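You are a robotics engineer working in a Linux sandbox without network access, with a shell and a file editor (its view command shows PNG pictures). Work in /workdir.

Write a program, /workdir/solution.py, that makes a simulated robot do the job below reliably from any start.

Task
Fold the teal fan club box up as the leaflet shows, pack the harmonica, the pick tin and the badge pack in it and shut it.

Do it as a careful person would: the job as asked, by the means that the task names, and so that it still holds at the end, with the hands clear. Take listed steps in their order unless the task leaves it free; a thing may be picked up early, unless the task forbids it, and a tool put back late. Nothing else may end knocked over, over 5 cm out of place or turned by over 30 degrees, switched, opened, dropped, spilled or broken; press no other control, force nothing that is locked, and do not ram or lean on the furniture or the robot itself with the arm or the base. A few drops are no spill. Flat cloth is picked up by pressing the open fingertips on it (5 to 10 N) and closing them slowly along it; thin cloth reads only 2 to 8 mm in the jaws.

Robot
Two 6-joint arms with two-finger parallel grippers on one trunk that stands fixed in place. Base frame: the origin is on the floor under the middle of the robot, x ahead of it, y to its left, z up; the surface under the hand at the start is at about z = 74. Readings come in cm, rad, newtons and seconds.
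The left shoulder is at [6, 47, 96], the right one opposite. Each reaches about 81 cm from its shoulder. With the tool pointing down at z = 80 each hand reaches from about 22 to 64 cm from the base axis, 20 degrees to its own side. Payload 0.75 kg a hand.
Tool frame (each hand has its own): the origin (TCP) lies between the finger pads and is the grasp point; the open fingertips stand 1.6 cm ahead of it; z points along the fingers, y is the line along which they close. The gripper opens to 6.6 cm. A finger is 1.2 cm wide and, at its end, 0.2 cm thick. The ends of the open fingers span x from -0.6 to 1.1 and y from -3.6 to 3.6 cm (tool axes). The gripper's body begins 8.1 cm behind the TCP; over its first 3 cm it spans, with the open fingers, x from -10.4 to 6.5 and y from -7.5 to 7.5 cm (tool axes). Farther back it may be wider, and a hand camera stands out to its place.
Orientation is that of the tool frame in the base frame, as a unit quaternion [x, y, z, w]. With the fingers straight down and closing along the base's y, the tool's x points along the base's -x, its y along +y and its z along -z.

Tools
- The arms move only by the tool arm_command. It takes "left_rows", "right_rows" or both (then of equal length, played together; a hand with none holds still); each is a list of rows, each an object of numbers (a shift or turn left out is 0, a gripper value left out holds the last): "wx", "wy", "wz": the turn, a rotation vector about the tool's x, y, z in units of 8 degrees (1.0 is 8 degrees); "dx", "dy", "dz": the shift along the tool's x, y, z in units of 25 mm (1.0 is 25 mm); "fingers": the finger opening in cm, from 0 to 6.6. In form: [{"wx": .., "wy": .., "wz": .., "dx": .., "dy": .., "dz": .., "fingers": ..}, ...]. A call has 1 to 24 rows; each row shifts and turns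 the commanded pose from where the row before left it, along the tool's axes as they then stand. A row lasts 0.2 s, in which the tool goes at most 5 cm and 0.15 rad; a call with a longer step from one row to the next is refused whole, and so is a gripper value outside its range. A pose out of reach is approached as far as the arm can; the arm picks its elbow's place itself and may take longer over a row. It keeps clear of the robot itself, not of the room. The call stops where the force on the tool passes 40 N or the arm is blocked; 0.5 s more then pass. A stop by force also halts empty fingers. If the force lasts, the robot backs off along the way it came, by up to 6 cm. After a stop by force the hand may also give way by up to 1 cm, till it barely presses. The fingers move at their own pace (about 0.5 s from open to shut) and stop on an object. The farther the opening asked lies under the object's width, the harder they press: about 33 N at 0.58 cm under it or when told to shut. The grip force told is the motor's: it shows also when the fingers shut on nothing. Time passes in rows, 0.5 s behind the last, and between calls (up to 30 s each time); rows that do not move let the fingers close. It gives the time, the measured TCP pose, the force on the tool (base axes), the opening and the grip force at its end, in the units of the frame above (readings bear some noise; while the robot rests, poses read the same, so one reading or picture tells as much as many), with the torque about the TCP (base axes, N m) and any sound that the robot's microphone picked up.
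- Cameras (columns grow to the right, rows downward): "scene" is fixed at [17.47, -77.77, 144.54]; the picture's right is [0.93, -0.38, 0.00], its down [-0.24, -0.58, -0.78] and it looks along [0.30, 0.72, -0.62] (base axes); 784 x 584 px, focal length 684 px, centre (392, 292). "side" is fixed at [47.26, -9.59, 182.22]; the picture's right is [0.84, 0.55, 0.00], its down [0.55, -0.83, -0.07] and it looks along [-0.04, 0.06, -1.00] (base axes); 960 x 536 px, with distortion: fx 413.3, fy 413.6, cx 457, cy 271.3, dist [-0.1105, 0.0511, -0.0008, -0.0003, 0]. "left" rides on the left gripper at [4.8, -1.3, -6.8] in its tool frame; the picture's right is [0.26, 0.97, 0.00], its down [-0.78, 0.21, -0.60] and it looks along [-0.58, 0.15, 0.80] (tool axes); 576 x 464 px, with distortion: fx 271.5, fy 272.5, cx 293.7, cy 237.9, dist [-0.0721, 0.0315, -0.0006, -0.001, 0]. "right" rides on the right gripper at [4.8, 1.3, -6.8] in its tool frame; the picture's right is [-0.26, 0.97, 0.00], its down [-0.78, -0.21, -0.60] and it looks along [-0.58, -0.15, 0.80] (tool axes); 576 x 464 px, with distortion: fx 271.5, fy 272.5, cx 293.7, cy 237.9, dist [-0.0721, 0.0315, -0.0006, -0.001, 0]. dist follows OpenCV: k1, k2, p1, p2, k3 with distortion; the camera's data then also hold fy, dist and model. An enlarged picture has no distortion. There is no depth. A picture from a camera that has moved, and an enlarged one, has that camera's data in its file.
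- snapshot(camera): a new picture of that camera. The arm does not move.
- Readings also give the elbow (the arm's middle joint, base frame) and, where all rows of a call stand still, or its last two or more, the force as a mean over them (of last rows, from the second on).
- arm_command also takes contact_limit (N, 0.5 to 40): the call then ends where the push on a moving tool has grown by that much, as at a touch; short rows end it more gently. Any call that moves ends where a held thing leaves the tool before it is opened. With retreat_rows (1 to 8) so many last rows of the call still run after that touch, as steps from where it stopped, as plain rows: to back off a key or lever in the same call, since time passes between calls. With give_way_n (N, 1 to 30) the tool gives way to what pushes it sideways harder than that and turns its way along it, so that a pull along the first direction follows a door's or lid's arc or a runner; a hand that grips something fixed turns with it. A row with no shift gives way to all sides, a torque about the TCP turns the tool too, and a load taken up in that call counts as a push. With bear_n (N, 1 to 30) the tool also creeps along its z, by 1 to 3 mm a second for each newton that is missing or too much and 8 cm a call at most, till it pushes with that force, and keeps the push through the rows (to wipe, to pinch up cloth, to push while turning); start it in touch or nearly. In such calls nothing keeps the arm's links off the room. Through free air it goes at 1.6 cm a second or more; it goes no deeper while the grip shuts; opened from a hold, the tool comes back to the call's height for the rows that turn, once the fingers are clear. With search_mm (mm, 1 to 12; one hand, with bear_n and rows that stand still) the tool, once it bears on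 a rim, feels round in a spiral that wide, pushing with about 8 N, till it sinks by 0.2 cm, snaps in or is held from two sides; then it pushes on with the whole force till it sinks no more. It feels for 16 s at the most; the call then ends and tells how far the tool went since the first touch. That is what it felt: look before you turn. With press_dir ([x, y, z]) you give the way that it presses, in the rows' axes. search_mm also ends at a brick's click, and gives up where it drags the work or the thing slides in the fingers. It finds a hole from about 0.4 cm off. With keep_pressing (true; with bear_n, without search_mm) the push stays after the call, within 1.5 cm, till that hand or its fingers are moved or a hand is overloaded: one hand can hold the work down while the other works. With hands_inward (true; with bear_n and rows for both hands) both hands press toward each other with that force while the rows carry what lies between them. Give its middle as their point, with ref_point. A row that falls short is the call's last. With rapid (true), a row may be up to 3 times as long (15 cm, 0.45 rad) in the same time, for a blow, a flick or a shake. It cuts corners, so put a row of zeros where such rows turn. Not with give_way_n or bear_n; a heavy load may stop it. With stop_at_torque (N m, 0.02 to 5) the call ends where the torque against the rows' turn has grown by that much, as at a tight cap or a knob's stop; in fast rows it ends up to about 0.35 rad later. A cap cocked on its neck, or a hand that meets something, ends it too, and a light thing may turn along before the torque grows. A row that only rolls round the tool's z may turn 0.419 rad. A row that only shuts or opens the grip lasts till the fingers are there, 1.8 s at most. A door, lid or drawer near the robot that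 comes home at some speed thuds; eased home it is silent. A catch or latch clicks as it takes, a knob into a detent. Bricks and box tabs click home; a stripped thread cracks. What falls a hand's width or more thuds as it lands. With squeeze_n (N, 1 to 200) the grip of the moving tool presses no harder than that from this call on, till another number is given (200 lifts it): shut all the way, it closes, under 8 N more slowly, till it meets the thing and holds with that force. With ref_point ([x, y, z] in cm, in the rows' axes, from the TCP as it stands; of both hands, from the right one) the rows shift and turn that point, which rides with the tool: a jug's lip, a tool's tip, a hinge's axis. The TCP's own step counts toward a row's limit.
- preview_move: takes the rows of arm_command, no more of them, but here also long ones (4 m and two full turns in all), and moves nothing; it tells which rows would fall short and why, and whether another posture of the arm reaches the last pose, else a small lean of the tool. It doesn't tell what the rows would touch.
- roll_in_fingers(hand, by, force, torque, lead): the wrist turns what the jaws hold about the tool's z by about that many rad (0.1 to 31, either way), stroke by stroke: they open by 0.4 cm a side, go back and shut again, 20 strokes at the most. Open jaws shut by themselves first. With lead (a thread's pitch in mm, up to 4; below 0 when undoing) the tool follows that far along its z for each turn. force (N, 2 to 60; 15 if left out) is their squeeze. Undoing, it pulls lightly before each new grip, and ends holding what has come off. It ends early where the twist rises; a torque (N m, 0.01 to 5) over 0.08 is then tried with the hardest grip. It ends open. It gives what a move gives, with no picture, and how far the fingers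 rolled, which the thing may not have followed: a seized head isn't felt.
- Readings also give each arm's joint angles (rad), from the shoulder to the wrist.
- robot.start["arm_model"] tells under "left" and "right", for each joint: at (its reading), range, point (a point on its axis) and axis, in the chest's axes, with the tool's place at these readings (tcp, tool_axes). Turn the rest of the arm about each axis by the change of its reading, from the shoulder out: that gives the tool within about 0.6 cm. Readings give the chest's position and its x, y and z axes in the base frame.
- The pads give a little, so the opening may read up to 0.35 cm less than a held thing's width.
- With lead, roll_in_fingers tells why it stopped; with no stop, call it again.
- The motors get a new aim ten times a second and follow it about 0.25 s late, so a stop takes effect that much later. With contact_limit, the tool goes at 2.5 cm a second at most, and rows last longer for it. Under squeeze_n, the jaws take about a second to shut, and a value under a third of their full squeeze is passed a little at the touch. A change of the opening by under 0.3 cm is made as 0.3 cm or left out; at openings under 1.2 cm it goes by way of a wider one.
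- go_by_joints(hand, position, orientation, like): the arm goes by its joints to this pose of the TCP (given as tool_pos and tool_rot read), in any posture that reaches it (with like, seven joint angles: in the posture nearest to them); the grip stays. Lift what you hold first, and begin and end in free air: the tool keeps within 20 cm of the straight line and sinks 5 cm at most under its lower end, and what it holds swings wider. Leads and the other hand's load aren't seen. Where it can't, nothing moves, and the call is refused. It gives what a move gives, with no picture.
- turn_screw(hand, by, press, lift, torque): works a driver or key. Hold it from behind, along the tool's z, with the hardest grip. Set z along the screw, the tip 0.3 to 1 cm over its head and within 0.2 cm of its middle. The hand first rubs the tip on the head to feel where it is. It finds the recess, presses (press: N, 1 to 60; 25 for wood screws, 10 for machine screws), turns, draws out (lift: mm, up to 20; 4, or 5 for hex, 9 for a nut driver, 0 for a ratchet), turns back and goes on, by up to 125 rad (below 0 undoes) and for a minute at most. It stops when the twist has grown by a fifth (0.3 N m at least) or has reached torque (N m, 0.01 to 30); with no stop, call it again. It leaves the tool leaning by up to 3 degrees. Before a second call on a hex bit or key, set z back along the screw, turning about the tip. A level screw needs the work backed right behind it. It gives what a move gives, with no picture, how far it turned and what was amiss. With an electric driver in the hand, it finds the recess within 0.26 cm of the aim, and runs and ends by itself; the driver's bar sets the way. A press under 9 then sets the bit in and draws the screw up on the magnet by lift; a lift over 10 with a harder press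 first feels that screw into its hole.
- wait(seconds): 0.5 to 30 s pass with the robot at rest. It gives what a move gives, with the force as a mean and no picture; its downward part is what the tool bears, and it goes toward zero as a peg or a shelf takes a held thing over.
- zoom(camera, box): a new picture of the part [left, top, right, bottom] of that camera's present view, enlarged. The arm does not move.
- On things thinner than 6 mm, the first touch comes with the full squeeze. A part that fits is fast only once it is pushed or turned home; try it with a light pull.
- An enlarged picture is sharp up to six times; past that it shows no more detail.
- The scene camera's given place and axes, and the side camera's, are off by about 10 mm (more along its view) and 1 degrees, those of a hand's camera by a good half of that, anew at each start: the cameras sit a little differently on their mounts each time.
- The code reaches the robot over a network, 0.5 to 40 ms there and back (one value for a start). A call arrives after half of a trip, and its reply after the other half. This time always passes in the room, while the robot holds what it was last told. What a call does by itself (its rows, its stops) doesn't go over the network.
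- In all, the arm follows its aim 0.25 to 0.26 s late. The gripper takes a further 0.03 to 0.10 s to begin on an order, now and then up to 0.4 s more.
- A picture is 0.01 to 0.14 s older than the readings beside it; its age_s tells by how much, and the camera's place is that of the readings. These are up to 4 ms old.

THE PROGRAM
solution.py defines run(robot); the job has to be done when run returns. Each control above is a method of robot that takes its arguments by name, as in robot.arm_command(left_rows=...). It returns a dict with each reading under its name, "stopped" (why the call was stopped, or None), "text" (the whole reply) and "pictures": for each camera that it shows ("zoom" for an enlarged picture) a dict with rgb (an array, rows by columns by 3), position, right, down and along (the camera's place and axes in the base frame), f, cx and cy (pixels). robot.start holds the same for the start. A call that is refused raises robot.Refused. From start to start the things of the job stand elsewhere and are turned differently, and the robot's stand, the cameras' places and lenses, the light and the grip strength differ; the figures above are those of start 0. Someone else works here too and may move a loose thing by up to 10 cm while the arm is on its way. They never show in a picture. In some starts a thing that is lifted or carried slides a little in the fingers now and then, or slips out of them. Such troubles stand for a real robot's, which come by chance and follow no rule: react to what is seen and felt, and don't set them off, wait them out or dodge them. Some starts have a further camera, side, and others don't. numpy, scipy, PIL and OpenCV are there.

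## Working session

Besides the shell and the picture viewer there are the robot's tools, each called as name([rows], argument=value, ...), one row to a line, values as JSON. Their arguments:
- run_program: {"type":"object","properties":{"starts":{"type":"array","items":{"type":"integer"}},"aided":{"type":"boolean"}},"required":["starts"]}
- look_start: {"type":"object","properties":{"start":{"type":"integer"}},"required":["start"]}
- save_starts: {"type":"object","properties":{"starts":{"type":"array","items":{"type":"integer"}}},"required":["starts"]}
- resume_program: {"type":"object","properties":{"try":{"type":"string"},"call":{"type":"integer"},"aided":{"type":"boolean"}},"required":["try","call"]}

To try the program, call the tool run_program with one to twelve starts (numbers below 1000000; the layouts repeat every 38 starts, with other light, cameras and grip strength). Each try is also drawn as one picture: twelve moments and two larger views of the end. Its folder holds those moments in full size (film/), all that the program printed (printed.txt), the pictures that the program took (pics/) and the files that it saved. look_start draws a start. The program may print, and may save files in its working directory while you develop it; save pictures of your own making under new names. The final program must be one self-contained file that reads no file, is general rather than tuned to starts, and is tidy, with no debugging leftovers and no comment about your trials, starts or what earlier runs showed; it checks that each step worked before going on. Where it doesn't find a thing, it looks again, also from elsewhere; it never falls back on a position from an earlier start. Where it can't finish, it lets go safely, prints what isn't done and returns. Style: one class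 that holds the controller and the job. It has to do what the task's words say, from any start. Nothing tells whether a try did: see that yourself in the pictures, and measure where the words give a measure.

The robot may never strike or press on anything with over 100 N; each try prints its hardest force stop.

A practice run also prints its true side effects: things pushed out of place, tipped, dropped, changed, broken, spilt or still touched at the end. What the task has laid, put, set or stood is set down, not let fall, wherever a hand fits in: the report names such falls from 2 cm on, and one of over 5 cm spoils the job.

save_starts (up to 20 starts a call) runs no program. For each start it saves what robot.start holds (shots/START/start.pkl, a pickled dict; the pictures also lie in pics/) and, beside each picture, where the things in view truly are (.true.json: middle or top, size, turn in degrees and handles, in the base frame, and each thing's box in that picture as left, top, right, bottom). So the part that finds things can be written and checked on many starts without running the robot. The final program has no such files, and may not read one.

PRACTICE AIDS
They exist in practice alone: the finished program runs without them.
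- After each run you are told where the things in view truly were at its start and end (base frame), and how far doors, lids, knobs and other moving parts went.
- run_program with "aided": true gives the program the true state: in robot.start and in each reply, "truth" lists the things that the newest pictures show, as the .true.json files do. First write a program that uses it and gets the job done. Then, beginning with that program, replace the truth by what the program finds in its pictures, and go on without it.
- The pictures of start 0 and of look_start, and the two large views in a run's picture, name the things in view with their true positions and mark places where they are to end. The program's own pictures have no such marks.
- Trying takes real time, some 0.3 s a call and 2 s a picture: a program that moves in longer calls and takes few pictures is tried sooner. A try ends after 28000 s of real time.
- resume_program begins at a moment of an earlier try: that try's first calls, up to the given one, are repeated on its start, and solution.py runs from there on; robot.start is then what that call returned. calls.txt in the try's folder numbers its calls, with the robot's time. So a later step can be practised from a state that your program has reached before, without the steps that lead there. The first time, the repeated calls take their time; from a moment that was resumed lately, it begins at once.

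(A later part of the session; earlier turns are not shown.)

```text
truly, parts that move: teal fan club box right side turns from 90 (shut) to 0 (open) degrees: -0 at the start, -0 to 140.2 on the way, 89.2 at the end; teal fan club box right front ear turns from 90 (shut) to 0 (open) degrees: -0 at the start, -11.7 to 132.2 on the way, 89.6 at the end; teal fan club box front wall turns from 90 (shut) to 0 (open) degrees: -0 at the start, -3.8 to 95.1 on the way, 89.4 at the end; teal fan club box wall top turns from 90 (shut) to 0 (open) degrees: -0 at the start, -3.5 to 94 on the way, 89.4 at the end; teal fan club box inner wall turns from 90 (shut) to 0 (open) degrees: 0 at the start, -0.2 to 122.2 on the way, 89.8 at the end; teal fan club box right back ear turns from 90 (shut) to 0 (open) degrees: 0 at the start, -11.6 to 137.5 on the way, 89.4 at the end; teal fan club box back wall turns from 90 (shut) to 0 (open) degrees: -0 at the start, -1.5 to 90.5 on the way, 87.4 at the end; teal fan club box left side turns from 90 (shut) to 0 (open) degrees: -0 at the start, -0 to 143.5 on the way, 89.2 at the end

start 193: the program ran to its end; ended at 1489 s after 875 calls; force stops 2, the hardest at 44 N; side effects: none; picture: runs/084_start193/film.png
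truly, at the start (base frame, cm): teal fan club box middle [46.5, -24.8, 74.1], turned -156.0 degrees; harmonica middle [38.6, 9.6, 75.8], turned -75.0 degrees; teal fan club box inside top [46.5, -25.0, 74.3], turned -156.0 degrees; pick tin middle [46.3, 11.6, 75.8], turned -75.0 degrees; badge pack middle [55.5, 14.0, 75.9], turned -75.0 degrees; teal fan club box right front ear middle [32.2, -18.8, 74.1], turned to -0.0 degrees (shut 90.0, open 0.0); teal fan club box inner wall middle [39.6, -9.4, 74.1], turned to 0.0 degrees (shut 90.0, open 0.0); teal fan club box wall top middle [40.8, -12.0, 74.1], turned to -0.0 degrees (shut 90.0, open 0.0); teal fan club box front wall middle [41.9, -14.6, 74.1], turned to -0.0 degrees (shut 90.0, open 0.0); picking board middle [47.8, 12.0, 74.4], turned -75.0 degrees; teal fan club box right side middle [36.7, -29.1, 74.1], turned to -0.0 degrees (shut 90.0, open 0.0); teal fan club box left front ear middle [51.6, -10.2, 74.1], turned to -0.0 degrees (shut 90.0, open 0.0); teal fan club box left side middle [56.2, -20.5, 74.1], turned to -0.0 degrees (shut 90.0, open 0.0); teal fan club box right back ear middle [41.2, -39.3, 74.1], turned to 0.0 degrees (shut 90.0, open 0.0); teal fan club box back wall middle [51.0, -35.0, 74.1], turned to -0.0 degrees (shut 90.0, open 0.0)
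truly, at the end (base frame, cm): teal fan club box middle [34.8, -10.3, 74.1], turned 179.0 degrees; harmonica middle [34.2, -15.5, 75.2], turned 0.0 degrees; teal fan club box inside top [34.8, -10.4, 74.3], turned 179.0 degrees; pick tin middle [31.6, -8.6, 75.2], turned -88.0 degrees; badge pack middle [38.2, -8.2, 75.3], turned -91.0 degrees; teal fan club box right back ear middle [29.3, -18.5, 76.7], turned to 89.4 degrees (shut 90.0, open 0.0); teal fan club box back wall middle [34.7, -19.0, 76.7], turned to 87.3 degrees (shut 90.0, open 0.0); teal fan club box left back ear middle [40.1, -18.7, 76.7], turned to 89.4 degrees (shut 90.0, open 0.0); teal fan club box lid middle [34.8, -11.0, 79.5], turned to 90.4 degrees (shut 90.0, open 0.0); teal fan club box right lid wing middle [27.0, -10.5, 77.6], turned to 87.8 degrees (shut 90.0, open 0.0); teal fan club box right side middle [26.6, -10.2, 76.7], turned to 89.4 degrees (shut 90.0, open 0.0); teal fan club box left lid wing middle [42.4, -10.7, 77.6], turned to 92.7 degrees (shut 90.0, open 0.0); teal fan club box left side middle [43.0, -10.4, 76.7], turned to 89.4 degrees (shut 90.0, open 0.0); picking board middle [47.8, 12.0, 74.4], turned -75.0 degrees; teal fan club box wall top middle [34.9, -1.9, 79.2], turned to 90.5 degrees (shut 90.0, open 0.0); teal fan club box lid flap middle [34.9, -2.8, 77.8], turned to 88.8 degrees (shut 90.0, open 0.0)
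truly, parts that move: teal fan club box right front ear turns from 90 (shut) to 0 (open) degrees: -0 at the start, -10.4 to 142.8 on the way, 89.6 at the end; teal fan club box inner wall turns from 90 (shut) to 0 (open) degrees: 0 at the start, -0.1 to 123 on the way, 88.7 at the end; teal fan club box wall top turns from 90 (shut) to 0 (open) degrees: -0 at the start, -3.9 to 94.2 on the way, 90.5 at the end; teal fan club box front wall turns from 90 (shut) to 0 (open) degrees: -0 at the start, -1.8 to 95.3 on the way, 89.4 at the end; teal fan club box right side turns from 90 (shut) to 0 (open) degrees: -0 at the start, -0 to 139.6 on the way, 89.4 at the end; teal fan club box left front ear turns from 90 (shut) to 0 (open) degrees: -0 at the start, -18.7 to 140.6 on the way, 89.6 at the end; teal fan club box left side turns from 90 (shut) to 0 (open) degrees: -0 at the start, -0 to 142.9 on the way, 89.4 at the end; teal fan club box right back ear turns from 90 (shut) to 0 (open) degrees: 0 at the start, -10.3 to 138.5 on the way, 89.4 at the end

start 194: the program ran to its end; ended at 1489 s after 865 calls; force stops 2, the hardest at 45 N; side effects: none; picture: runs/084_start194/film.png
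truly, at the start (base frame, cm): teal fan club box middle [49.1, -17.7, 74.1], turned -178.0 degrees; harmonica middle [44.0, 15.0, 75.8], turned -41.0 degrees; teal fan club box inside top [49.1, -17.8, 74.3], turned -178.0 degrees; pick tin middle [49.3, 21.0, 75.8], turned -41.0 degrees; badge pack middle [55.6, 28.1, 75.9], turned -41.0 degrees; teal fan club box right front ear middle [38.0, -6.9, 74.1], turned to -0.0 degrees (shut 90.0, open 0.0); teal fan club box right side middle [38.5, -18.1, 74.1], turned to -0.0 degrees (shut 90.0, open 0.0); picking board middle [50.3, 22.1, 74.4], turned -41.0 degrees; teal fan club box front wall middle [48.7, -6.5, 74.1], turned to -0.0 degrees (shut 90.0, open 0.0); teal fan club box wall top middle [48.6, -3.7, 74.1], turned to -0.0 degrees (shut 90.0, open 0.0); teal fan club box inner wall middle [48.5, -0.9, 74.1], turned to 0.0 degrees (shut 90.0, open 0.0); teal fan club box right back ear middle [38.9, -29.2, 74.1], turned to 0.0 degrees (shut 90.0, open 0.0); teal fan club box back wall middle [49.6, -28.8, 74.1], turned to -0.0 degrees (shut 90.0, open 0.0); teal fan club box left front ear middle [59.3, -6.0, 74.1], turned to -0.0 degrees (shut 90.0, open 0.0); teal fan club box left side middle [59.8, -17.3, 74.1], turned to -0.0 degrees (shut 90.0, open 0.0); teal fan club box right lid wing middle [40.4, -40.2, 74.1], turned to 0.0 degrees (shut 90.0, open 0.0)
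truly, at the end (base frame, cm): teal fan club box middle [35.6, -9.4, 74.1], turned 179.0 degrees; harmonica middle [35.1, -14.4, 75.2], turned 179.0 degrees; teal fan club box inside top [35.6, -9.5, 74.3], turned 179.0 degrees; pick tin middle [32.3, -7.7, 75.2], turned -87.0 degrees; badge pack middle [38.9, -7.1, 75.3], turned -90.0 degrees; teal fan club box right back ear middle [30.0, -17.6, 76.7], turned to 89.4 degrees (shut 90.0, open 0.0); teal fan club box back wall middle [35.4, -18.1, 76.7], turned to 87.2 degrees (shut 90.0, open 0.0); teal fan club box left back ear middle [40.8, -17.8, 76.7], turned to 89.4 degrees (shut 90.0, open 0.0); teal fan club box lid middle [35.5, -10.1, 79.6], turned to 89.7 degrees (shut 90.0, open 0.0); teal fan club box right lid wing middle [27.8, -9.5, 77.7], turned to 89.7 degrees (shut 90.0, open 0.0); teal fan club box right side middle [27.4, -9.2, 76.7], turned to 89.2 degrees (shut 90.0, open 0.0); picking board middle [50.3, 22.1, 74.4], turned -41.0 degrees; teal fan club box left lid wing middle [43.2, -9.8, 77.7], turned to 90.8 degrees (shut 90.0, open 0.0); teal fan club box left side middle [43.7, -9.5, 76.7], turned to 89.2 degrees (shut 90.0, open 0.0); teal fan club box lid flap middle [35.7, -1.8, 78.0], turned to 89.3 degrees (shut 90.0, open 0.0); teal fan club box wall top middle [35.7, -1.0, 79.2], turned to 89.0 degrees (shut 90.0, open 0.0)
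truly, parts that move: teal fan club box right front ear turns from 90 (shut) to 0 (open) degrees: -0 at the start, -9.3 to 136.8 on the way, 89.6 at the end; teal fan club box right side turns from 90 (shut) to 0 (open) degrees: -0 at the start, -0 to 139 on the way, 89.2 at the end; teal fan club box front wall turns from 90 (shut) to 0 (open) degrees: -0 at the start, -1.3 to 95.4 on the way, 89.4 at the end; teal fan club box wall top turns from 90 (shut) to 0 (open) degrees: -0 at the start, -3.4 to 94 on the way, 89 at the end; teal fan club box inner wall turns from 90 (shut) to 0 (open) degrees: 0 at the start, -0.3 to 125.8 on the way, 90.2 at the end; teal fan club box right back ear turns from 90 (shut) to 0 (open) degrees: 0 at the start, -9.2 to 136.4 on the way, 89.4 at the end; teal fan club box back wall turns from 90 (shut) to 0 (open) degrees: -0 at the start, -0.8 to 90.5 on the way, 87.2 at the end; teal fan club box left front ear turns from 90 (shut) to 0 (open) degrees: -0 at the start, -23.2 to 140.2 on the way, 89.6 at the end

start 195: the program ran to its end; ended at 1445 s after 859 calls; force stops 1, the hardest at 40 N; side effects: none; picture: runs/084_start195/film.png
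truly, at the start (base frame, cm): teal fan club box middle [33.6, -16.9, 74.1], turned 161.0 degrees; harmonica middle [46.6, 25.9, 75.8], turned 132.0 degrees; teal fan club box inside top [33.5, -17.1, 74.3], turned 161.0 degrees; pick tin middle [40.7, 20.5, 75.8], turned 132.0 degrees; badge pack middle [33.6, 14.1, 75.9], turned 132.0 degrees; teal fan club box right front ear middle [27.2, -2.8, 74.1], turned to -0.0 degrees (shut 90.0, open 0.0); teal fan club box right side middle [23.5, -13.4, 74.1], turned to -0.0 degrees (shut 90.0, open 0.0); teal fan club box front wall middle [37.2, -6.4, 74.1], turned to -0.0 degrees (shut 90.0, open 0.0); teal fan club box wall top middle [38.2, -3.7, 74.1], turned to -0.0 degrees (shut 90.0, open 0.0); teal fan club box inner wall middle [39.1, -1.1, 74.1], turned to 0.0 degrees (shut 90.0, open 0.0); picking board middle [39.6, 19.5, 74.4], turned 132.0 degrees; teal fan club box right back ear middle [19.9, -24.0, 74.1], turned to 0.0 degrees (shut 90.0, open 0.0); teal fan club box left front ear middle [47.3, -9.8, 74.1], turned to -0.0 degrees (shut 90.0, open 0.0); teal fan club box back wall middle [29.9, -27.5, 74.1], turned to -0.0 degrees (shut 90.0, open 0.0); teal fan club box left side middle [43.6, -20.4, 74.1], turned to -0.0 degrees (shut 90.0, open 0.0); teal fan club box left back ear middle [40.0, -30.9, 74.1], turned to 0.0 degrees (shut 90.0, open 0.0)
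truly, at the end (base frame, cm): teal fan club box middle [34.7, -10.0, 74.1], turned -180.0 degrees; harmonica middle [34.6, -15.0, 75.2], turned 179.0 degrees; teal fan club box inside top [34.7, -10.2, 74.3], turned -180.0 degrees; pick tin middle [31.7, -8.4, 75.2], turned 91.0 degrees; badge pack middle [38.1, -7.5, 75.3], turned -90.0 degrees; teal fan club box right back ear middle [29.4, -18.4, 76.7], turned to 89.4 degrees (shut 90.0, open 0.0); teal fan club box back wall middle [34.7, -18.8, 76.7], turned to 87.3 degrees (shut 90.0, open 0.0); teal fan club box left back ear middle [40.1, -18.4, 76.7], turned to 89.4 degrees (shut 90.0, open 0.0); teal fan club box lid middle [34.7, -10.8, 79.5], turned to 90.5 degrees (shut 90.0, open 0.0); picking board middle [39.6, 19.4, 74.4], turned 132.0 degrees; teal fan club box right lid wing middle [27.0, -10.4, 77.5], turned to 89.1 degrees (shut 90.0, open 0.0); teal fan club box right side middle [26.6, -10.0, 76.7], turned to 89.5 degrees (shut 90.0, open 0.0); teal fan club box left lid wing middle [42.4, -10.4, 77.5], turned to 92.5 degrees (shut 90.0, open 0.0); teal fan club box left side middle [42.9, -10.0, 76.7], turned to 89.5 degrees (shut 90.0, open 0.0); teal fan club box wall top middle [34.7, -1.7, 79.1], turned to 91.5 degrees (shut 90.0, open 0.0); teal fan club box lid flap middle [34.7, -2.5, 77.7], turned to 88.7 degrees (shut 90.0, open 0.0)
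truly, parts that move: teal fan club box right front ear turns from 90 (shut) to 0 (open) degrees: -0 at the start, -19.7 to 137.4 on the way, 89.6 at the end; teal fan club box right side turns from 90 (shut) to 0 (open) degrees: -0 at the start, -0 to 143.2 on the way, 89.5 at the end; teal fan club box front wall turns from 90 (shut) to 0 (open) degrees: -0 at the start, -1.5 to 94.5 on the way, 89.4 at the end; teal fan club box wall top turns from 90 (shut) to 0 (open) degrees: -0 at the start, -3.4 to 94 on the way, 91.5 at the end; teal fan club box inner wall turns from 90 (shut) to 0 (open) degrees: 0 at the start, -0.1 to 127.3 on the way, 87.7 at the end; teal fan club box right back ear turns from 90 (shut) to 0 (open) degrees: 0 at the start, -19.6 to 142.1 on the way, 89.4 at the end; teal fan club box left front ear turns from 90 (shut) to 0 (open) degrees: -0 at the start, -18.4 to 139.2 on the way, 89.6 at the end; teal fan club box back wall turns from 90 (shut) to 0 (open) degrees: -0 at the start, -1.3 to 90.5 on the way, 87.3 at the end

start 196: the program ran to its end; ended at 1477 s after 860 calls; force stops 2, the hardest at 44 N; side effects: none; picture: runs/084_start196/film.png
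truly, at the start (base frame, cm): teal fan club box middle [43.2, -16.3, 74.2], turned 153.0 degrees; harmonica middle [55.7, 34.0, 75.8], turned -175.0 degrees; teal fan club box inside top [43.1, -16.4, 74.3], turned 153.0 degrees; pick tin middle [56.5, 26.0, 75.8], turned -175.0 degrees; badge pack middle [57.4, 16.5, 75.9], turned -175.0 degrees; teal fan club box right side middle [33.7, -11.4, 74.2], turned to -0.0 degrees (shut 90.0, open 0.0); teal fan club box right front ear middle [38.9, -1.4, 74.2], turned to -0.0 degrees (shut 90.0, open 0.0); teal fan club box front wall middle [48.3, -6.4, 74.2], turned to -0.0 degrees (shut 90.0, open 0.0); teal fan club box wall top middle [49.7, -3.9, 74.2], turned to -0.0 degrees (shut 90.0, open 0.0); teal fan club box right back ear middle [28.6, -21.2, 74.2], turned to -0.0 degrees (shut 90.0, open 0.0); teal fan club box inner wall middle [50.9, -1.4, 74.2], turned to 0.0 degrees (shut 90.0, open 0.0); picking board middle [56.6, 24.5, 74.4], turned -175.0 degrees; teal fan club box back wall middle [38.0, -26.2, 74.2], turned to -0.1 degrees (shut 90.0, open 0.0); teal fan club box left side middle [52.6, -21.2, 74.2], turned to -0.0 degrees (shut 90.0, open 0.0); teal fan club box left front ear middle [57.8, -11.2, 74.2], turned to -0.0 degrees (shut 90.0, open 0.0); teal fan club box right lid wing middle [24.4, -31.5, 74.1], turned to 0.0 degrees (shut 90.0, open 0.0)
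truly, at the end (base frame, cm): teal fan club box middle [35.6, -9.4, 74.1], turned 180.0 degrees; harmonica middle [35.3, -14.9, 75.2], turned -180.0 degrees; teal fan club box inside top [35.6, -9.5, 74.3], turned 180.0 degrees; pick tin middle [32.2, -7.6, 75.2], turned 93.0 degrees; badge pack middle [38.9, -7.3, 75.3], turned 89.0 degrees; teal fan club box right back ear middle [30.2, -17.7, 76.7], turned to 89.4 degrees (shut 90.0, open 0.0); teal fan club box back wall middle [35.6, -18.2, 76.7], turned to 87.3 degrees (shut 90.0, open 0.0); teal fan club box left back ear middle [40.9, -17.7, 76.7], turned to 89.4 degrees (shut 90.0, open 0.0); teal fan club box lid middle [35.6, -10.1, 79.6], turned to 89.9 degrees (shut 90.0, open 0.0); teal fan club box right lid wing middle [27.9, -9.7, 77.6], turned to 90.4 degrees (shut 90.0, open 0.0); teal fan club box right side middle [27.4, -9.3, 76.7], turned to 89.3 degrees (shut 90.0, open 0.0); teal fan club box left lid wing middle [43.2, -9.7, 77.6], turned to 92.0 degrees (shut 90.0, open 0.0); teal fan club box left side middle [43.8, -9.4, 76.7], turned to 89.3 degrees (shut 90.0, open 0.0); picking board middle [56.6, 24.5, 74.4], turned -175.0 degrees; teal fan club box wall top middle [35.6, -1.0, 79.2], turned to 89.7 degrees (shut 90.0, open 0.0); teal fan club box lid flap middle [35.6, -1.9, 77.9], turned to 89.2 degrees (shut 90.0, open 0.0)
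truly, parts that move: teal fan club box right side turns from 90 (shut) to 0 (open) degrees: -0 at the start, -0 to 141.3 on the way, 89.3 at the end; teal fan club box right front ear turns from 90 (shut) to 0 (open) degrees: -0 at the start, -13.9 to 136.7 on the way, 89.6 at the end; teal fan club box front wall turns from 90 (shut) to 0 (open) degrees: -0 at the start, -0.5 to 94.8 on the way, 89.4 at the end; teal fan club box wall top turns from 90 (shut) to 0 (open) degrees: -0 at the start, -2.1 to 93.9 on the way, 89.7 at the end; teal fan club box right back ear turns from 90 (shut) to 0 (open) degrees: -0 at the start, -13.9 to 139 on the way, 89.4 at the end; teal fan club box inner wall turns from 90 (shut) to 0 (open) degrees: 0 at the start, -0.1 to 123.4 on the way, 89.5 at the end; teal fan club box back wall turns from 90 (shut) to 0 (open) degrees: -0.1 at the start, -0.6 to 90.5 on the way, 87.3 at the end; teal fan club box left side turns from 90 (shut) to 0 (open) degrees: -0 at the start, -0 to 143.2 on the way, 89.3 at the end

start 197: the program ran to its end; ended at 1599 s after 965 calls; force stops 3, the hardest at 40 N; side effects: none; picture: runs/084_start197/film.png
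truly, at the start (base frame, cm): teal fan club box middle [42.6, -13.0, 74.2], turned 134.0 degrees; harmonica middle [36.6, 14.3, 75.8], turned -95.0 degrees; teal fan club box inside top [42.4, -13.1, 74.3], turned 134.0 degrees; pick tin middle [44.5, 13.5, 75.8], turned -95.0 degrees; badge pack middle [54.0, 12.7, 75.9], turned -95.0 degrees; teal fan club box back wall middle [34.5, -20.7, 74.2], turned to -0.0 degrees (shut 90.0, open 0.0); teal fan club box right side middle [35.2, -5.3, 74.2], turned to -0.0 degrees (shut 90.0, open 0.0); teal fan club box right back ear middle [27.2, -12.9, 74.2], turned to -0.0 degrees (shut 90.0, open 0.0); picking board middle [46.0, 13.4, 74.4], turned -95.0 degrees; teal fan club box left side middle [49.9, -20.7, 74.2], turned to -0.0 degrees (shut 90.0, open 0.0); teal fan club box left back ear middle [41.9, -28.3, 74.2], turned to -0.0 degrees (shut 90.0, open 0.0); teal fan club box front wall middle [50.6, -5.2, 74.2], turned to -0.0 degrees (shut 90.0, open 0.0); teal fan club box lid middle [26.8, -28.0, 74.1], turned to 0.0 degrees (shut 90.0, open 0.0); teal fan club box right front ear middle [43.3, 2.5, 74.2], turned to -0.0 degrees (shut 90.0, open 0.0); teal fan club box wall top middle [52.7, -3.3, 74.2], turned to -0.0 degrees (shut 90.0, open 0.0); teal fan club box right lid wing middle [19.9, -21.3, 74.1], turned to 0.0 degrees (shut 90.0, open 0.0)
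truly, at the end (base frame, cm): teal fan club box middle [34.7, -10.1, 74.1], turned -180.0 degrees; harmonica middle [34.4, -15.3, 75.2], turned 1.0 degrees; teal fan club box inside top [34.7, -10.3, 74.3], turned -180.0 degrees; pick tin middle [31.9, -8.3, 75.2], turned -88.0 degrees; badge pack middle [38.2, -8.0, 75.3], turned -90.0 degrees; teal fan club box right back ear middle [29.4, -18.5, 76.7], turned to 89.4 degrees (shut 90.0, open 0.0); teal fan club box back wall middle [34.8, -18.9, 76.7], turned to 87.3 degrees (shut 90.0, open 0.0); teal fan club box left back ear middle [40.1, -18.4, 76.7], turned to 89.4 degrees (shut 90.0, open 0.0); teal fan club box lid middle [34.8, -10.8, 79.5], turned to 90.5 degrees (shut 90.0, open 0.0); teal fan club box right lid wing middle [27.1, -10.4, 77.5], turned to 91.8 degrees (shut 90.0, open 0.0); teal fan club box right side middle [26.6, -10.1, 76.7], turned to 89.3 degrees (shut 90.0, open 0.0); teal fan club box left lid wing middle [42.4, -10.4, 77.5], turned to 91.6 degrees (shut 90.0, open 0.0); picking board middle [46.1, 14.7, 74.4], turned -97.0 degrees; teal fan club box left side middle [42.9, -10.1, 76.7], turned to 89.3 degrees (shut 90.0, open 0.0); teal fan club box wall top middle [34.7, -1.7, 79.2], turned to 90.0 degrees (shut 90.0, open 0.0); teal fan club box lid flap middle [34.7, -2.6, 77.7], turned to 88.8 degrees (shut 90.0, open 0.0)
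truly, parts that move: teal fan club box back wall turns from 90 (shut) to 0 (open) degrees: -0 at the start, -1 to 90.5 on the way, 87.3 at the end; teal fan club box right side turns from 90 (shut) to 0 (open) degrees: -0 at the start, -0 to 141.6 on the way, 89.3 at the end; teal fan club box right back ear turns from 90 (shut) to 0 (open) degrees: -0 at the start, -14.5 to 138.4 on the way, 89.4 at the end; teal fan club box left side turns from 90 (shut) to 0 (open) degrees: -0 at the start, -0 to 138.4 on the way, 89.3 at the end; teal fan club box left back ear turns from 90 (shut) to 0 (open) degrees: -0 at the start, -7.9 to 145.6 on the way, 89.4 at the end; teal fan club box front wall turns from 90 (shut) to 0 (open) degrees: -0 at the start, -3.8 to 96.1 on the way, 89.4 at the end; teal fan club box lid turns from 90 (shut) to 0 (open) degrees: 0 at the start, -0.3 to 90.5 on the way, 90.5 at the end; teal fan club box right front ear turns from 90 (shut) to 0 (open) degrees: -0 at the start, -14.6 to 137.1 on the way, 89.6 at the end

start 198: the program ran to its end; ended at 1513 s after 897 calls; force stops 5, the hardest at 47 N; side effects: none; picture: runs/084_start198/film.png
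truly, at the start (base frame, cm): teal fan club box middle [39.6, -1.5, 74.1], turned -148.0 degrees; harmonica middle [41.7, 33.3, 75.8], turned -108.0 degrees; teal fan club box inside top [39.7, -1.7, 74.3], turned -148.0 degrees; pick tin middle [49.3, 30.9, 75.8], turned -108.0 degrees; badge pack middle [58.4, 28.1, 75.9], turned -108.0 degrees; teal fan club box right side middle [30.5, -7.2, 74.1], turned to -0.0 degrees (shut 90.0, open 0.0); teal fan club box front wall middle [33.6, 7.9, 74.1], turned to -0.0 degrees (shut 90.0, open 0.0); teal fan club box right front ear middle [24.6, 2.3, 74.1], turned to -0.0 degrees (shut 90.0, open 0.0); teal fan club box wall top middle [32.1, 10.3, 74.1], turned to -0.0 degrees (shut 90.0, open 0.0); teal fan club box inner wall middle [30.6, 12.7, 74.1], turned to 0.0 degrees (shut 90.0, open 0.0); teal fan club box left side middle [48.6, 4.2, 74.1], turned to -0.0 degrees (shut 90.0, open 0.0); teal fan club box back wall middle [45.5, -11.0, 74.1], turned to -0.0 degrees (shut 90.0, open 0.0); picking board middle [50.8, 30.5, 74.4], turned -108.0 degrees; teal fan club box left front ear middle [42.6, 13.7, 74.1], turned to -0.0 degrees (shut 90.0, open 0.0); teal fan club box right back ear middle [36.5, -16.6, 74.1], turned to 0.0 degrees (shut 90.0, open 0.0); teal fan club box left back ear middle [54.5, -5.3, 74.1], turned to 0.0 degrees (shut 90.0, open 0.0)
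truly, at the end (base frame, cm): teal fan club box middle [35.5, -9.6, 74.1], turned 178.0 degrees; harmonica middle [34.9, -14.3, 75.2], turned 179.0 degrees; teal fan club box inside top [35.5, -9.8, 74.3], turned 178.0 degrees; pick tin middle [32.3, -7.6, 75.2], turned -89.0 degrees; badge pack middle [38.8, -7.8, 75.3], turned -91.0 degrees; teal fan club box right back ear middle [29.9, -17.8, 76.7], turned to 89.4 degrees (shut 90.0, open 0.0); teal fan club box back wall middle [35.3, -18.4, 76.7], turned to 87.3 degrees (shut 90.0, open 0.0); teal fan club box left back ear middle [40.6, -18.2, 76.7], turned to 89.4 degrees (shut 90.0, open 0.0); teal fan club box lid middle [35.5, -10.4, 79.4], turned to 90.9 degrees (shut 90.0, open 0.0); teal fan club box right lid wing middle [27.8, -9.7, 77.5], turned to 88.3 degrees (shut 90.0, open 0.0); teal fan club box right side middle [27.4, -9.4, 76.7], turned to 89.2 degrees (shut 90.0, open 0.0); picking board middle [50.8, 30.5, 74.4], turned -108.0 degrees; teal fan club box left lid wing middle [43.2, -10.2, 77.5], turned to 91.2 degrees (shut 90.0, open 0.0); teal fan club box left side middle [43.7, -9.9, 76.7], turned to 89.2 degrees (shut 90.0, open 0.0); teal fan club box wall top middle [35.8, -1.3, 79.2], turned to 89.2 degrees (shut 90.0, open 0.0); teal fan club box lid flap middle [35.8, -2.1, 77.6], turned to 88.5 degrees (shut 90.0, open 0.0)
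truly, parts that move: teal fan club box right side turns from 90 (shut) to 0 (open) degrees: -0 at the start, -0 to 144.6 on the way, 89.2 at the end; teal fan club box front wall turns from 90 (shut) to 0 (open) degrees: -0 at the start, -0.3 to 97.1 on the way, 89.4 at the end; teal fan club box right front ear turns from 90 (shut) to 0 (open) degrees: -0 at the start, -23.5 to 137.7 on the way, 89.6 at the end; teal fan club box wall top turns from 90 (shut) to 0 (open) degrees: -0 at the start, -1.9 to 94 on the way, 89.2 at the end; teal fan club box inner wall turns from 90 (shut) to 0 (open) degrees: 0 at the start, -0.1 to 124.6 on the way, 90 at the end; teal fan club box left side turns from 90 (shut) to 0 (open) degrees: -0 at the start, -0 to 141.9 on the way, 89.2 at the end; teal fan club box back wall turns from 90 (shut) to 0 (open) degrees: -0 at the start, -1.5 to 90.5 on the way, 87.3 at the end; teal fan club box left front ear turns from 90 (shut) to 0 (open) degrees: -0 at the start, -15.9 to 140.6 on the way, 89.6 at the end

start 199: the program ran to its end; ended at 1528 s after 900 calls; force stops 2, the hardest at 47 N; side effects: none; picture: runs/084_start199/film.png
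truly, at the start (base frame, cm): teal fan club box middle [41.8, -7.4, 74.2], turned 179.0 degrees; harmonica middle [47.4, 23.5, 75.8], turned 39.0 degrees; teal fan club box inside top [41.7, -7.6, 74.3], turned 179.0 degrees; pick tin middle [42.3, 29.7, 75.8], turned 39.0 degrees; badge pack middle [36.3, 37.0, 75.9], turned 39.0 degrees; picking board middle [41.4, 30.8, 74.4], turned 39.0 degrees; teal fan club box right side middle [31.1, -7.1, 74.2], turned to -0.0 degrees (shut 90.0, open 0.0); teal fan club box right front ear middle [31.4, 4.1, 74.2], turned to -0.0 degrees (shut 90.0, open 0.0); teal fan club box right back ear middle [30.8, -18.2, 74.2], turned to -0.0 degrees (shut 90.0, open 0.0); teal fan club box front wall middle [42.0, 3.8, 74.2], turned to -0.0 degrees (shut 90.0, open 0.0); teal fan club box wall top middle [42.1, 6.6, 74.2], turned to -0.0 degrees (shut 90.0, open 0.0); teal fan club box back wall middle [41.5, -18.6, 74.2], turned to -0.1 degrees (shut 90.0, open 0.0); teal fan club box inner wall middle [42.2, 9.4, 74.2], turned to 0.0 degrees (shut 90.0, open 0.0); teal fan club box right lid wing middle [31.5, -29.3, 74.1], turned to 0.0 degrees (shut 90.0, open 0.0); teal fan club box left side middle [52.4, -7.7, 74.2], turned to -0.0 degrees (shut 90.0, open 0.0); teal fan club box left front ear middle [52.7, 3.6, 74.2], turned to -0.0 degrees (shut 90.0, open 0.0)
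truly, at the end (base frame, cm): teal fan club box middle [35.1, -10.4, 74.1], turned -179.0 degrees; harmonica middle [33.8, -15.7, 75.2], turned 1.0 degrees; teal fan club box inside top [35.1, -10.6, 74.3], turned -179.0 degrees; pick tin middle [31.7, -8.9, 75.2], turned -90.0 degrees; badge pack middle [38.4, -8.3, 75.3], turned 91.0 degrees; teal fan club box right back ear middle [29.9, -18.8, 76.7], turned to 89.4 degrees (shut 90.0, open 0.0); teal fan club box back wall middle [35.2, -19.2, 76.7], turned to 87.3 degrees (shut 90.0, open 0.0); picking board middle [41.4, 30.8, 74.4], turned 39.0 degrees; teal fan club box left back ear middle [40.6, -18.7, 76.7], turned to 89.4 degrees (shut 90.0, open 0.0); teal fan club box lid middle [35.2, -11.2, 79.5], turned to 90.6 degrees (shut 90.0, open 0.0); teal fan club box right lid wing middle [27.4, -10.9, 77.5], turned to 88.6 degrees (shut 90.0, open 0.0); teal fan club box right side middle [27.0, -10.5, 76.7], turned to 89.2 degrees (shut 90.0, open 0.0); teal fan club box left lid wing middle [42.8, -10.7, 77.5], turned to 92.0 degrees (shut 90.0, open 0.0); teal fan club box left side middle [43.3, -10.3, 76.7], turned to 89.2 degrees (shut 90.0, open 0.0); teal fan club box wall top middle [35.0, -2.1, 79.2], turned to 88.6 degrees (shut 90.0, open 0.0); teal fan club box lid flap middle [35.1, -2.9, 77.7], turned to 88.7 degrees (shut 90.0, open 0.0)
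truly, parts that move: teal fan club box right side turns from 90 (shut) to 0 (open) degrees: -0 at the start, -0 to 142.4 on the way, 89.2 at the end; teal fan club box right front ear turns from 90 (shut) to 0 (open) degrees: -0 at the start, -17.4 to 135.9 on the way, 89.6 at the end; teal fan club box right back ear turns from 90 (shut) to 0 (open) degrees: -0 at the start, -17.4 to 134.6 on the way, 89.4 at the end; teal fan club box front wall turns from 90 (shut) to 0 (open) degrees: -0 at the start, -3.4 to 94 on the way, 89.4 at the end; teal fan club box wall top turns from 90 (shut) to 0 (open) degrees: -0 at the start, -0.2 to 94 on the way, 88.6 at the end; teal fan club box back wall turns from 90 (shut) to 0 (open) degrees: -0.1 at the start, -1.5 to 90.5 on the way, 87.3 at the end; teal fan club box inner wall turns from 90 (shut) to 0 (open) degrees: 0 at the start, -0.4 to 122.8 on the way, 90.6 at the end; teal fan club box right lid wing turns from 90 (shut) to 0 (open) degrees: 0 at the start, 0 to 149.7 on the way, 88.6 at the end

start 200: the program ran to its end; ended at 1531 s after 872 calls; force stops 2, the hardest at 40 N; side effects: none; picture: runs/084_start200/film.png
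truly, at the start (base frame, cm): teal fan club box middle [44.3, -13.4, 74.1], turned 152.0 degrees; harmonica middle [51.1, 35.7, 75.8], turned -174.0 degrees; teal fan club box inside top [44.2, -13.6, 74.3], turned 152.0 degrees; pick tin middle [51.9, 27.7, 75.8], turned -174.0 degrees; badge pack middle [52.9, 18.3, 75.9], turned -174.0 degrees; teal fan club box right side middle [34.9, -8.4, 74.1], turned to -0.0 degrees (shut 90.0, open 0.0); teal fan club box right back ear middle [29.7, -18.2, 74.1], turned to 0.0 degrees (shut 90.0, open 0.0); teal fan club box back wall middle [39.1, -23.3, 74.1], turned to -0.0 degrees (shut 90.0, open 0.0); teal fan club box right front ear middle [40.2, 1.5, 74.1], turned to -0.0 degrees (shut 90.0, open 0.0); picking board middle [52.0, 26.2, 74.4], turned -174.0 degrees; teal fan club box right lid wing middle [25.4, -28.5, 74.1], turned to 0.0 degrees (shut 90.0, open 0.0); teal fan club box front wall middle [49.6, -3.6, 74.1], turned to -0.0 degrees (shut 90.0, open 0.0); teal fan club box lid middle [34.1, -32.7, 74.1], turned to 0.0 degrees (shut 90.0, open 0.0); teal fan club box left side middle [53.7, -18.4, 74.1], turned to -0.0 degrees (shut 90.0, open 0.0); teal fan club box wall top middle [50.9, -1.1, 74.1], turned to -0.0 degrees (shut 90.0, open 0.0); teal fan club box left back ear middle [48.5, -28.2, 74.1], turned to 0.0 degrees (shut 90.0, open 0.0)
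truly, at the end (base frame, cm): teal fan club box middle [35.3, -9.0, 74.1], turned -178.0 degrees; harmonica middle [35.3, -13.9, 75.2], turned -178.0 degrees; teal fan club box inside top [35.3, -9.2, 74.3], turned -178.0 degrees; pick tin middle [32.1, -7.2, 75.2], turned 93.0 degrees; badge pack middle [38.5, -6.7, 75.3], turned 92.0 degrees; teal fan club box right back ear middle [30.2, -17.5, 76.7], turned to 89.4 degrees (shut 90.0, open 0.0); teal fan club box back wall middle [35.5, -17.8, 76.7], turned to 87.3 degrees (shut 90.0, open 0.0); teal fan club box left back ear middle [40.9, -17.2, 76.7], turned to 89.4 degrees (shut 90.0, open 0.0); teal fan club box lid middle [35.3, -9.7, 79.4], turned to 90.6 degrees (shut 90.0, open 0.0); teal fan club box right lid wing middle [27.6, -9.5, 77.5], turned to 90.8 degrees (shut 90.0, open 0.0); teal fan club box right side middle [27.1, -9.2, 76.7], turned to 89.2 degrees (shut 90.0, open 0.0); picking board middle [52.0, 26.2, 74.4], turned -174.0 degrees; teal fan club box left lid wing middle [42.9, -9.1, 77.5], turned to 92.2 degrees (shut 90.0, open 0.0); teal fan club box left side middle [43.5, -8.8, 76.7], turned to 89.2 degrees (shut 90.0, open 0.0); teal fan club box wall top middle [35.1, -0.6, 79.2], turned to 89.2 degrees (shut 90.0, open 0.0); teal fan club box lid flap middle [35.1, -1.5, 77.7], turned to 88.7 degrees (shut 90.0, open 0.0)
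truly, parts that move: teal fan club box right side turns from 90 (shut) to 0 (open) degrees: -0 at the start, -0 to 141.4 on the way, 89.2 at the end; teal fan club box right back ear turns from 90 (shut) to 0 (open) degrees: 0 at the start, -14.2 to 138.2 on the way, 89.4 at the end; teal fan club box back wall turns from 90 (shut) to 0 (open) degrees: -0 at the start, -1 to 90.5 on the way, 87.3 at the end; teal fan club box right front ear turns from 90 (shut) to 0 (open) degrees: -0 at the start, -14.3 to 135.9 on the way, 89.6 at the end; teal fan club box right lid wing turns from 90 (shut) to 0 (open) degrees: 0 at the start, 0 to 153.1 on the way, 90.8 at the end; teal fan club box front wall turns from 90 (shut) to 0 (open) degrees: -0 at the start, -0.7 to 95.8 on the way, 89.4 at the end; teal fan club box lid turns from 90 (shut) to 0 (open) degrees: 0 at the start, -0.3 to 90.6 on the way, 90.6 at the end; teal fan club box left side turns from 90 (shut) to 0 (open) degrees: -0 at the start, -0 to 145.4 on the way, 89.2 at the end

start 201: the program ran to its end; ended at 1376 s after 808 calls; force stops 2, the hardest at 40 N; side effects: none; picture: runs/084_start201/film.png
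truly, at the start (base frame, cm): teal fan club box middle [32.3, -11.8, 74.2], turned -152.0 degrees; harmonica middle [50.6, 18.6, 75.8], turned 72.0 degrees; teal fan club box inside top [32.4, -11.9, 74.3], turned -152.0 degrees; pick tin middle [43.0, 21.0, 75.8], turned 72.0 degrees; badge pack middle [33.9, 23.9, 75.9], turned 72.0 degrees; teal fan club box front wall middle [27.1, -1.9, 74.2], turned to -0.0 degrees (shut 90.0, open 0.0); picking board middle [41.5, 21.5, 74.4], turned 72.0 degrees; teal fan club box wall top middle [25.8, 0.6, 74.2], turned to -0.0 degrees (shut 90.0, open 0.0); teal fan club box right front ear middle [17.7, -6.8, 74.2], turned to -0.0 degrees (shut 90.0, open 0.0); teal fan club box right side middle [22.9, -16.8, 74.2], turned to -0.0 degrees (shut 90.0, open 0.0); teal fan club box inner wall middle [24.5, 3.1, 74.2], turned to 0.0 degrees (shut 90.0, open 0.0); teal fan club box left front ear middle [36.5, 3.1, 74.2], turned to -0.0 degrees (shut 90.0, open 0.0); teal fan club box left side middle [41.8, -6.8, 74.2], turned to -0.0 degrees (shut 90.0, open 0.0); teal fan club box back wall middle [37.5, -21.7, 74.2], turned to -0.1 degrees (shut 90.0, open 0.0); teal fan club box right back ear middle [28.1, -26.6, 74.2], turned to -0.0 degrees (shut 90.0, open 0.0); teal fan club box left back ear middle [46.9, -16.7, 74.2], turned to -0.0 degrees (shut 90.0, open 0.0)
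truly, at the end (base frame, cm): teal fan club box middle [35.5, -9.5, 74.1], turned 180.0 degrees; harmonica middle [34.2, -14.5, 75.2], turned -179.0 degrees; teal fan club box inside top [35.5, -9.7, 74.3], turned 180.0 degrees; pick tin middle [32.3, -7.7, 75.2], turned 94.0 degrees; badge pack middle [38.8, -6.9, 75.3], turned -90.0 degrees; teal fan club box right back ear middle [30.1, -17.8, 76.7], turned to 89.4 degrees (shut 90.0, open 0.0); teal fan club box back wall middle [35.5, -18.3, 76.7], turned to 87.3 degrees (shut 90.0, open 0.0); teal fan club box left back ear middle [40.9, -17.8, 76.7], turned to 89.4 degrees (shut 90.0, open 0.0); picking board middle [41.5, 21.5, 74.4], turned 72.0 degrees; teal fan club box lid middle [35.5, -10.2, 79.4], turned to 91.0 degrees (shut 90.0, open 0.0); teal fan club box right lid wing middle [27.9, -9.8, 77.4], turned to 91.6 degrees (shut 90.0, open 0.0); teal fan club box right side middle [27.3, -9.5, 76.7], turned to 89.3 degrees (shut 90.0, open 0.0); teal fan club box left lid wing middle [43.2, -9.9, 77.4], turned to 90.2 degrees (shut 90.0, open 0.0); teal fan club box left side middle [43.7, -9.5, 76.7], turned to 89.3 degrees (shut 90.0, open 0.0); teal fan club box wall top middle [35.5, -1.1, 79.2], turned to 89.9 degrees (shut 90.0, open 0.0); teal fan club box lid flap middle [35.5, -2.0, 77.6], turned to 88.3 degrees (shut 90.0, open 0.0)
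truly, parts that move: teal fan club box front wall turns from 90 (shut) to 0 (open) degrees: -0 at the start, -1.1 to 96 on the way, 89.4 at the end; teal fan club box wall top turns from 90 (shut) to 0 (open) degrees: -0 at the start, -2.9 to 93.9 on the way, 89.9 at the end; teal fan club box right front ear turns from 90 (shut) to 0 (open) degrees: -0 at the start, -16.9 to 136.3 on the way, 89.6 at the end; teal fan club box right side turns from 90 (shut) to 0 (open) degrees: -0 at the start, -0 to 142.2 on the way, 89.3 at the end; teal fan club box inner wall turns from 90 (shut) to 0 (open) degrees: 0 at the start, 0 to 123.5 on the way, 89.3 at the end; teal fan club box left front ear turns from 90 (shut) to 0 (open) degrees: -0 at the start, -14.2 to 142.3 on the way, 89.6 at the end; teal fan club box left side turns from 90 (shut) to 0 (open) degrees: -0 at the start, -0 to 141.4 on the way, 89.3 at the end; teal fan club box back wall turns from 90 (shut) to 0 (open) degrees: -0.1 at the start, -0.7 to 90.5 on the way, 87.3 at the end
```

```bash
cd /workdir && cmp solution.py runs/084_start190/solution.py && cmp solution.py runs/083_start140/solution.py && echo same_as_tested; for s in $(seq 190 201); do echo "$s: $(cat runs/084_start$s/printed.txt | tr '\n' '|' | cut -c1-300)"; done; grep -n '#' solution.py | cut -c1-170; python3 - <<'E'
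from PIL import Image
import glob,os
M=Image.new('RGB',(320*4,258*3))
for k,s in enumerate(range(190,202)):
    f=max(glob.glob(f'/workdir/runs/084_start{s}/pics/*right*.png'),key=lambda p:int(os.path.basename(p).split('_')[0]))
    M.paste(Image.open(f).convert('RGB').resize((320,258)),(320*(k%4),258*(k//4)))
M.save('/tmp/ends3.png')
E
```

```text
same_as_tested
190: 
191: 
192: 
193: 
194: 
195: 
196: 
197: 
198: 
199: 
200: 
201: 
15:HALF = 0.15  # half the card's thickness
18:TIP = 1.6  # the fingertips' lead over the TCP
23:STAND = 20.0, 84.0  # the robot's stand lies nearer than this x and lower than this z
25:# Size of each gift; its place in the box (u, v, yaw); and its tilt as it is set down there, which
26:# keeps the fingers off the walls and the wrist within reach.
30:BOARD = 0.9  # thickness of the board that the gifts lie on
31:SLANTS = [(tilt, pitch) for pitch in (16, 30) for tilt in (0, 8, -8)]  # of a hand that grips a gift: across it, along it
42:# ---------------------------------------------------------------- geometry
117:# ---------------------------------------------------------------- the blank
214:# ---------------------------------------------------------------- pictures
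423:# Layout of the estimate: box (x, y, yaw), fold angles, joint and camera-mount errors of each
424:# arm, errors of the fixed cameras, and the jitter of the newest picture.
431:CREEP = 1.5  # how far a raised fold may have moved by itself since it was last seen
433:STIFFNESS = np.array([60, 240, 260, 70, 300, 30])  # of the joints, N m per rad
434:# Silhouette of a finger in the tool frame (y from its inner tip), as straight pieces.
461:        self.wood = {}  # the table's colour for each camera
462:        self.edge = STAND[0]  # x of the table's near edge
463:        self.gifts = {}  # where each was last seen
464:        self.fetched_at = None  # the left hand's pose as it took the gift that it carries
465:        self.ground = 0.0  # height of a fingertip that bears on the card
471:    # ------------------------------------------------------------ kinematics
535:    # ------------------------------------------------------------ motion
700:    # ------------------------------------------------------------ the estimate
925:    # ------------------------------------------------------------ looking
1036:    # ------------------------------------------------------------ holding and moving the box
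1140:    # ------------------------------------------------------------ folding with one hand
1179:        inward = 12 if out[0] > 0 else 4  # a roll that takes the shoulder back thrusts the fingers outward
1241:        station = max(station[0], self.edge + 4 - crease[0]), station[1]  # a finger on card that overhangs would tip it
1277:    # ------------------------------------------------------------ folding with both hands
1509:        if back + lid > 75:  # pushed at its end, a lid that is bent already would fold on and set its wings on the ears
1593:    # ------------------------------------------------------------ the gifts
1735:        way = np.array([*unit(inward + 2 * (inward @ across) * across), 0, 0])  # gifts lie side by side along the board
1822:    # ------------------------------------------------------------ the job
1831:            if 0.1 < self.width(hand) < 6.4:  # empty fingers stay shut, or they could wedge themselves in a corner
```

View /tmp/ends3.png

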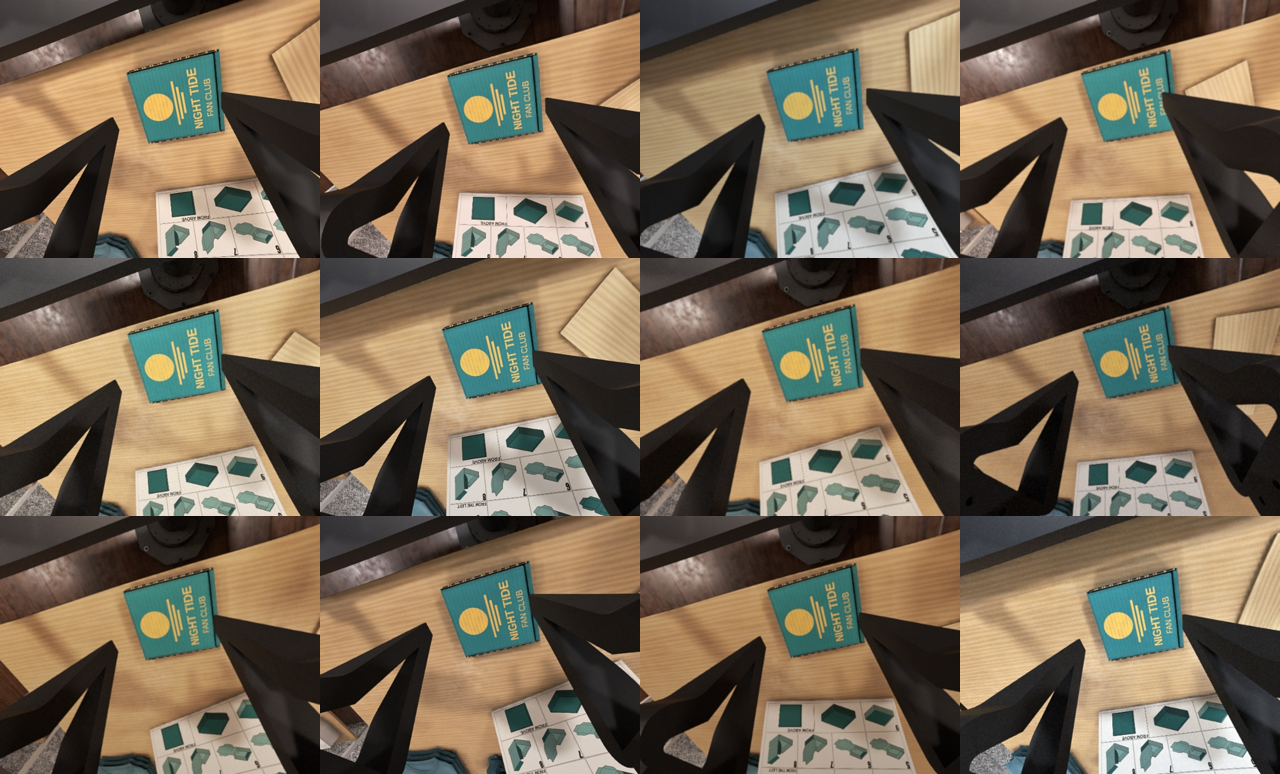

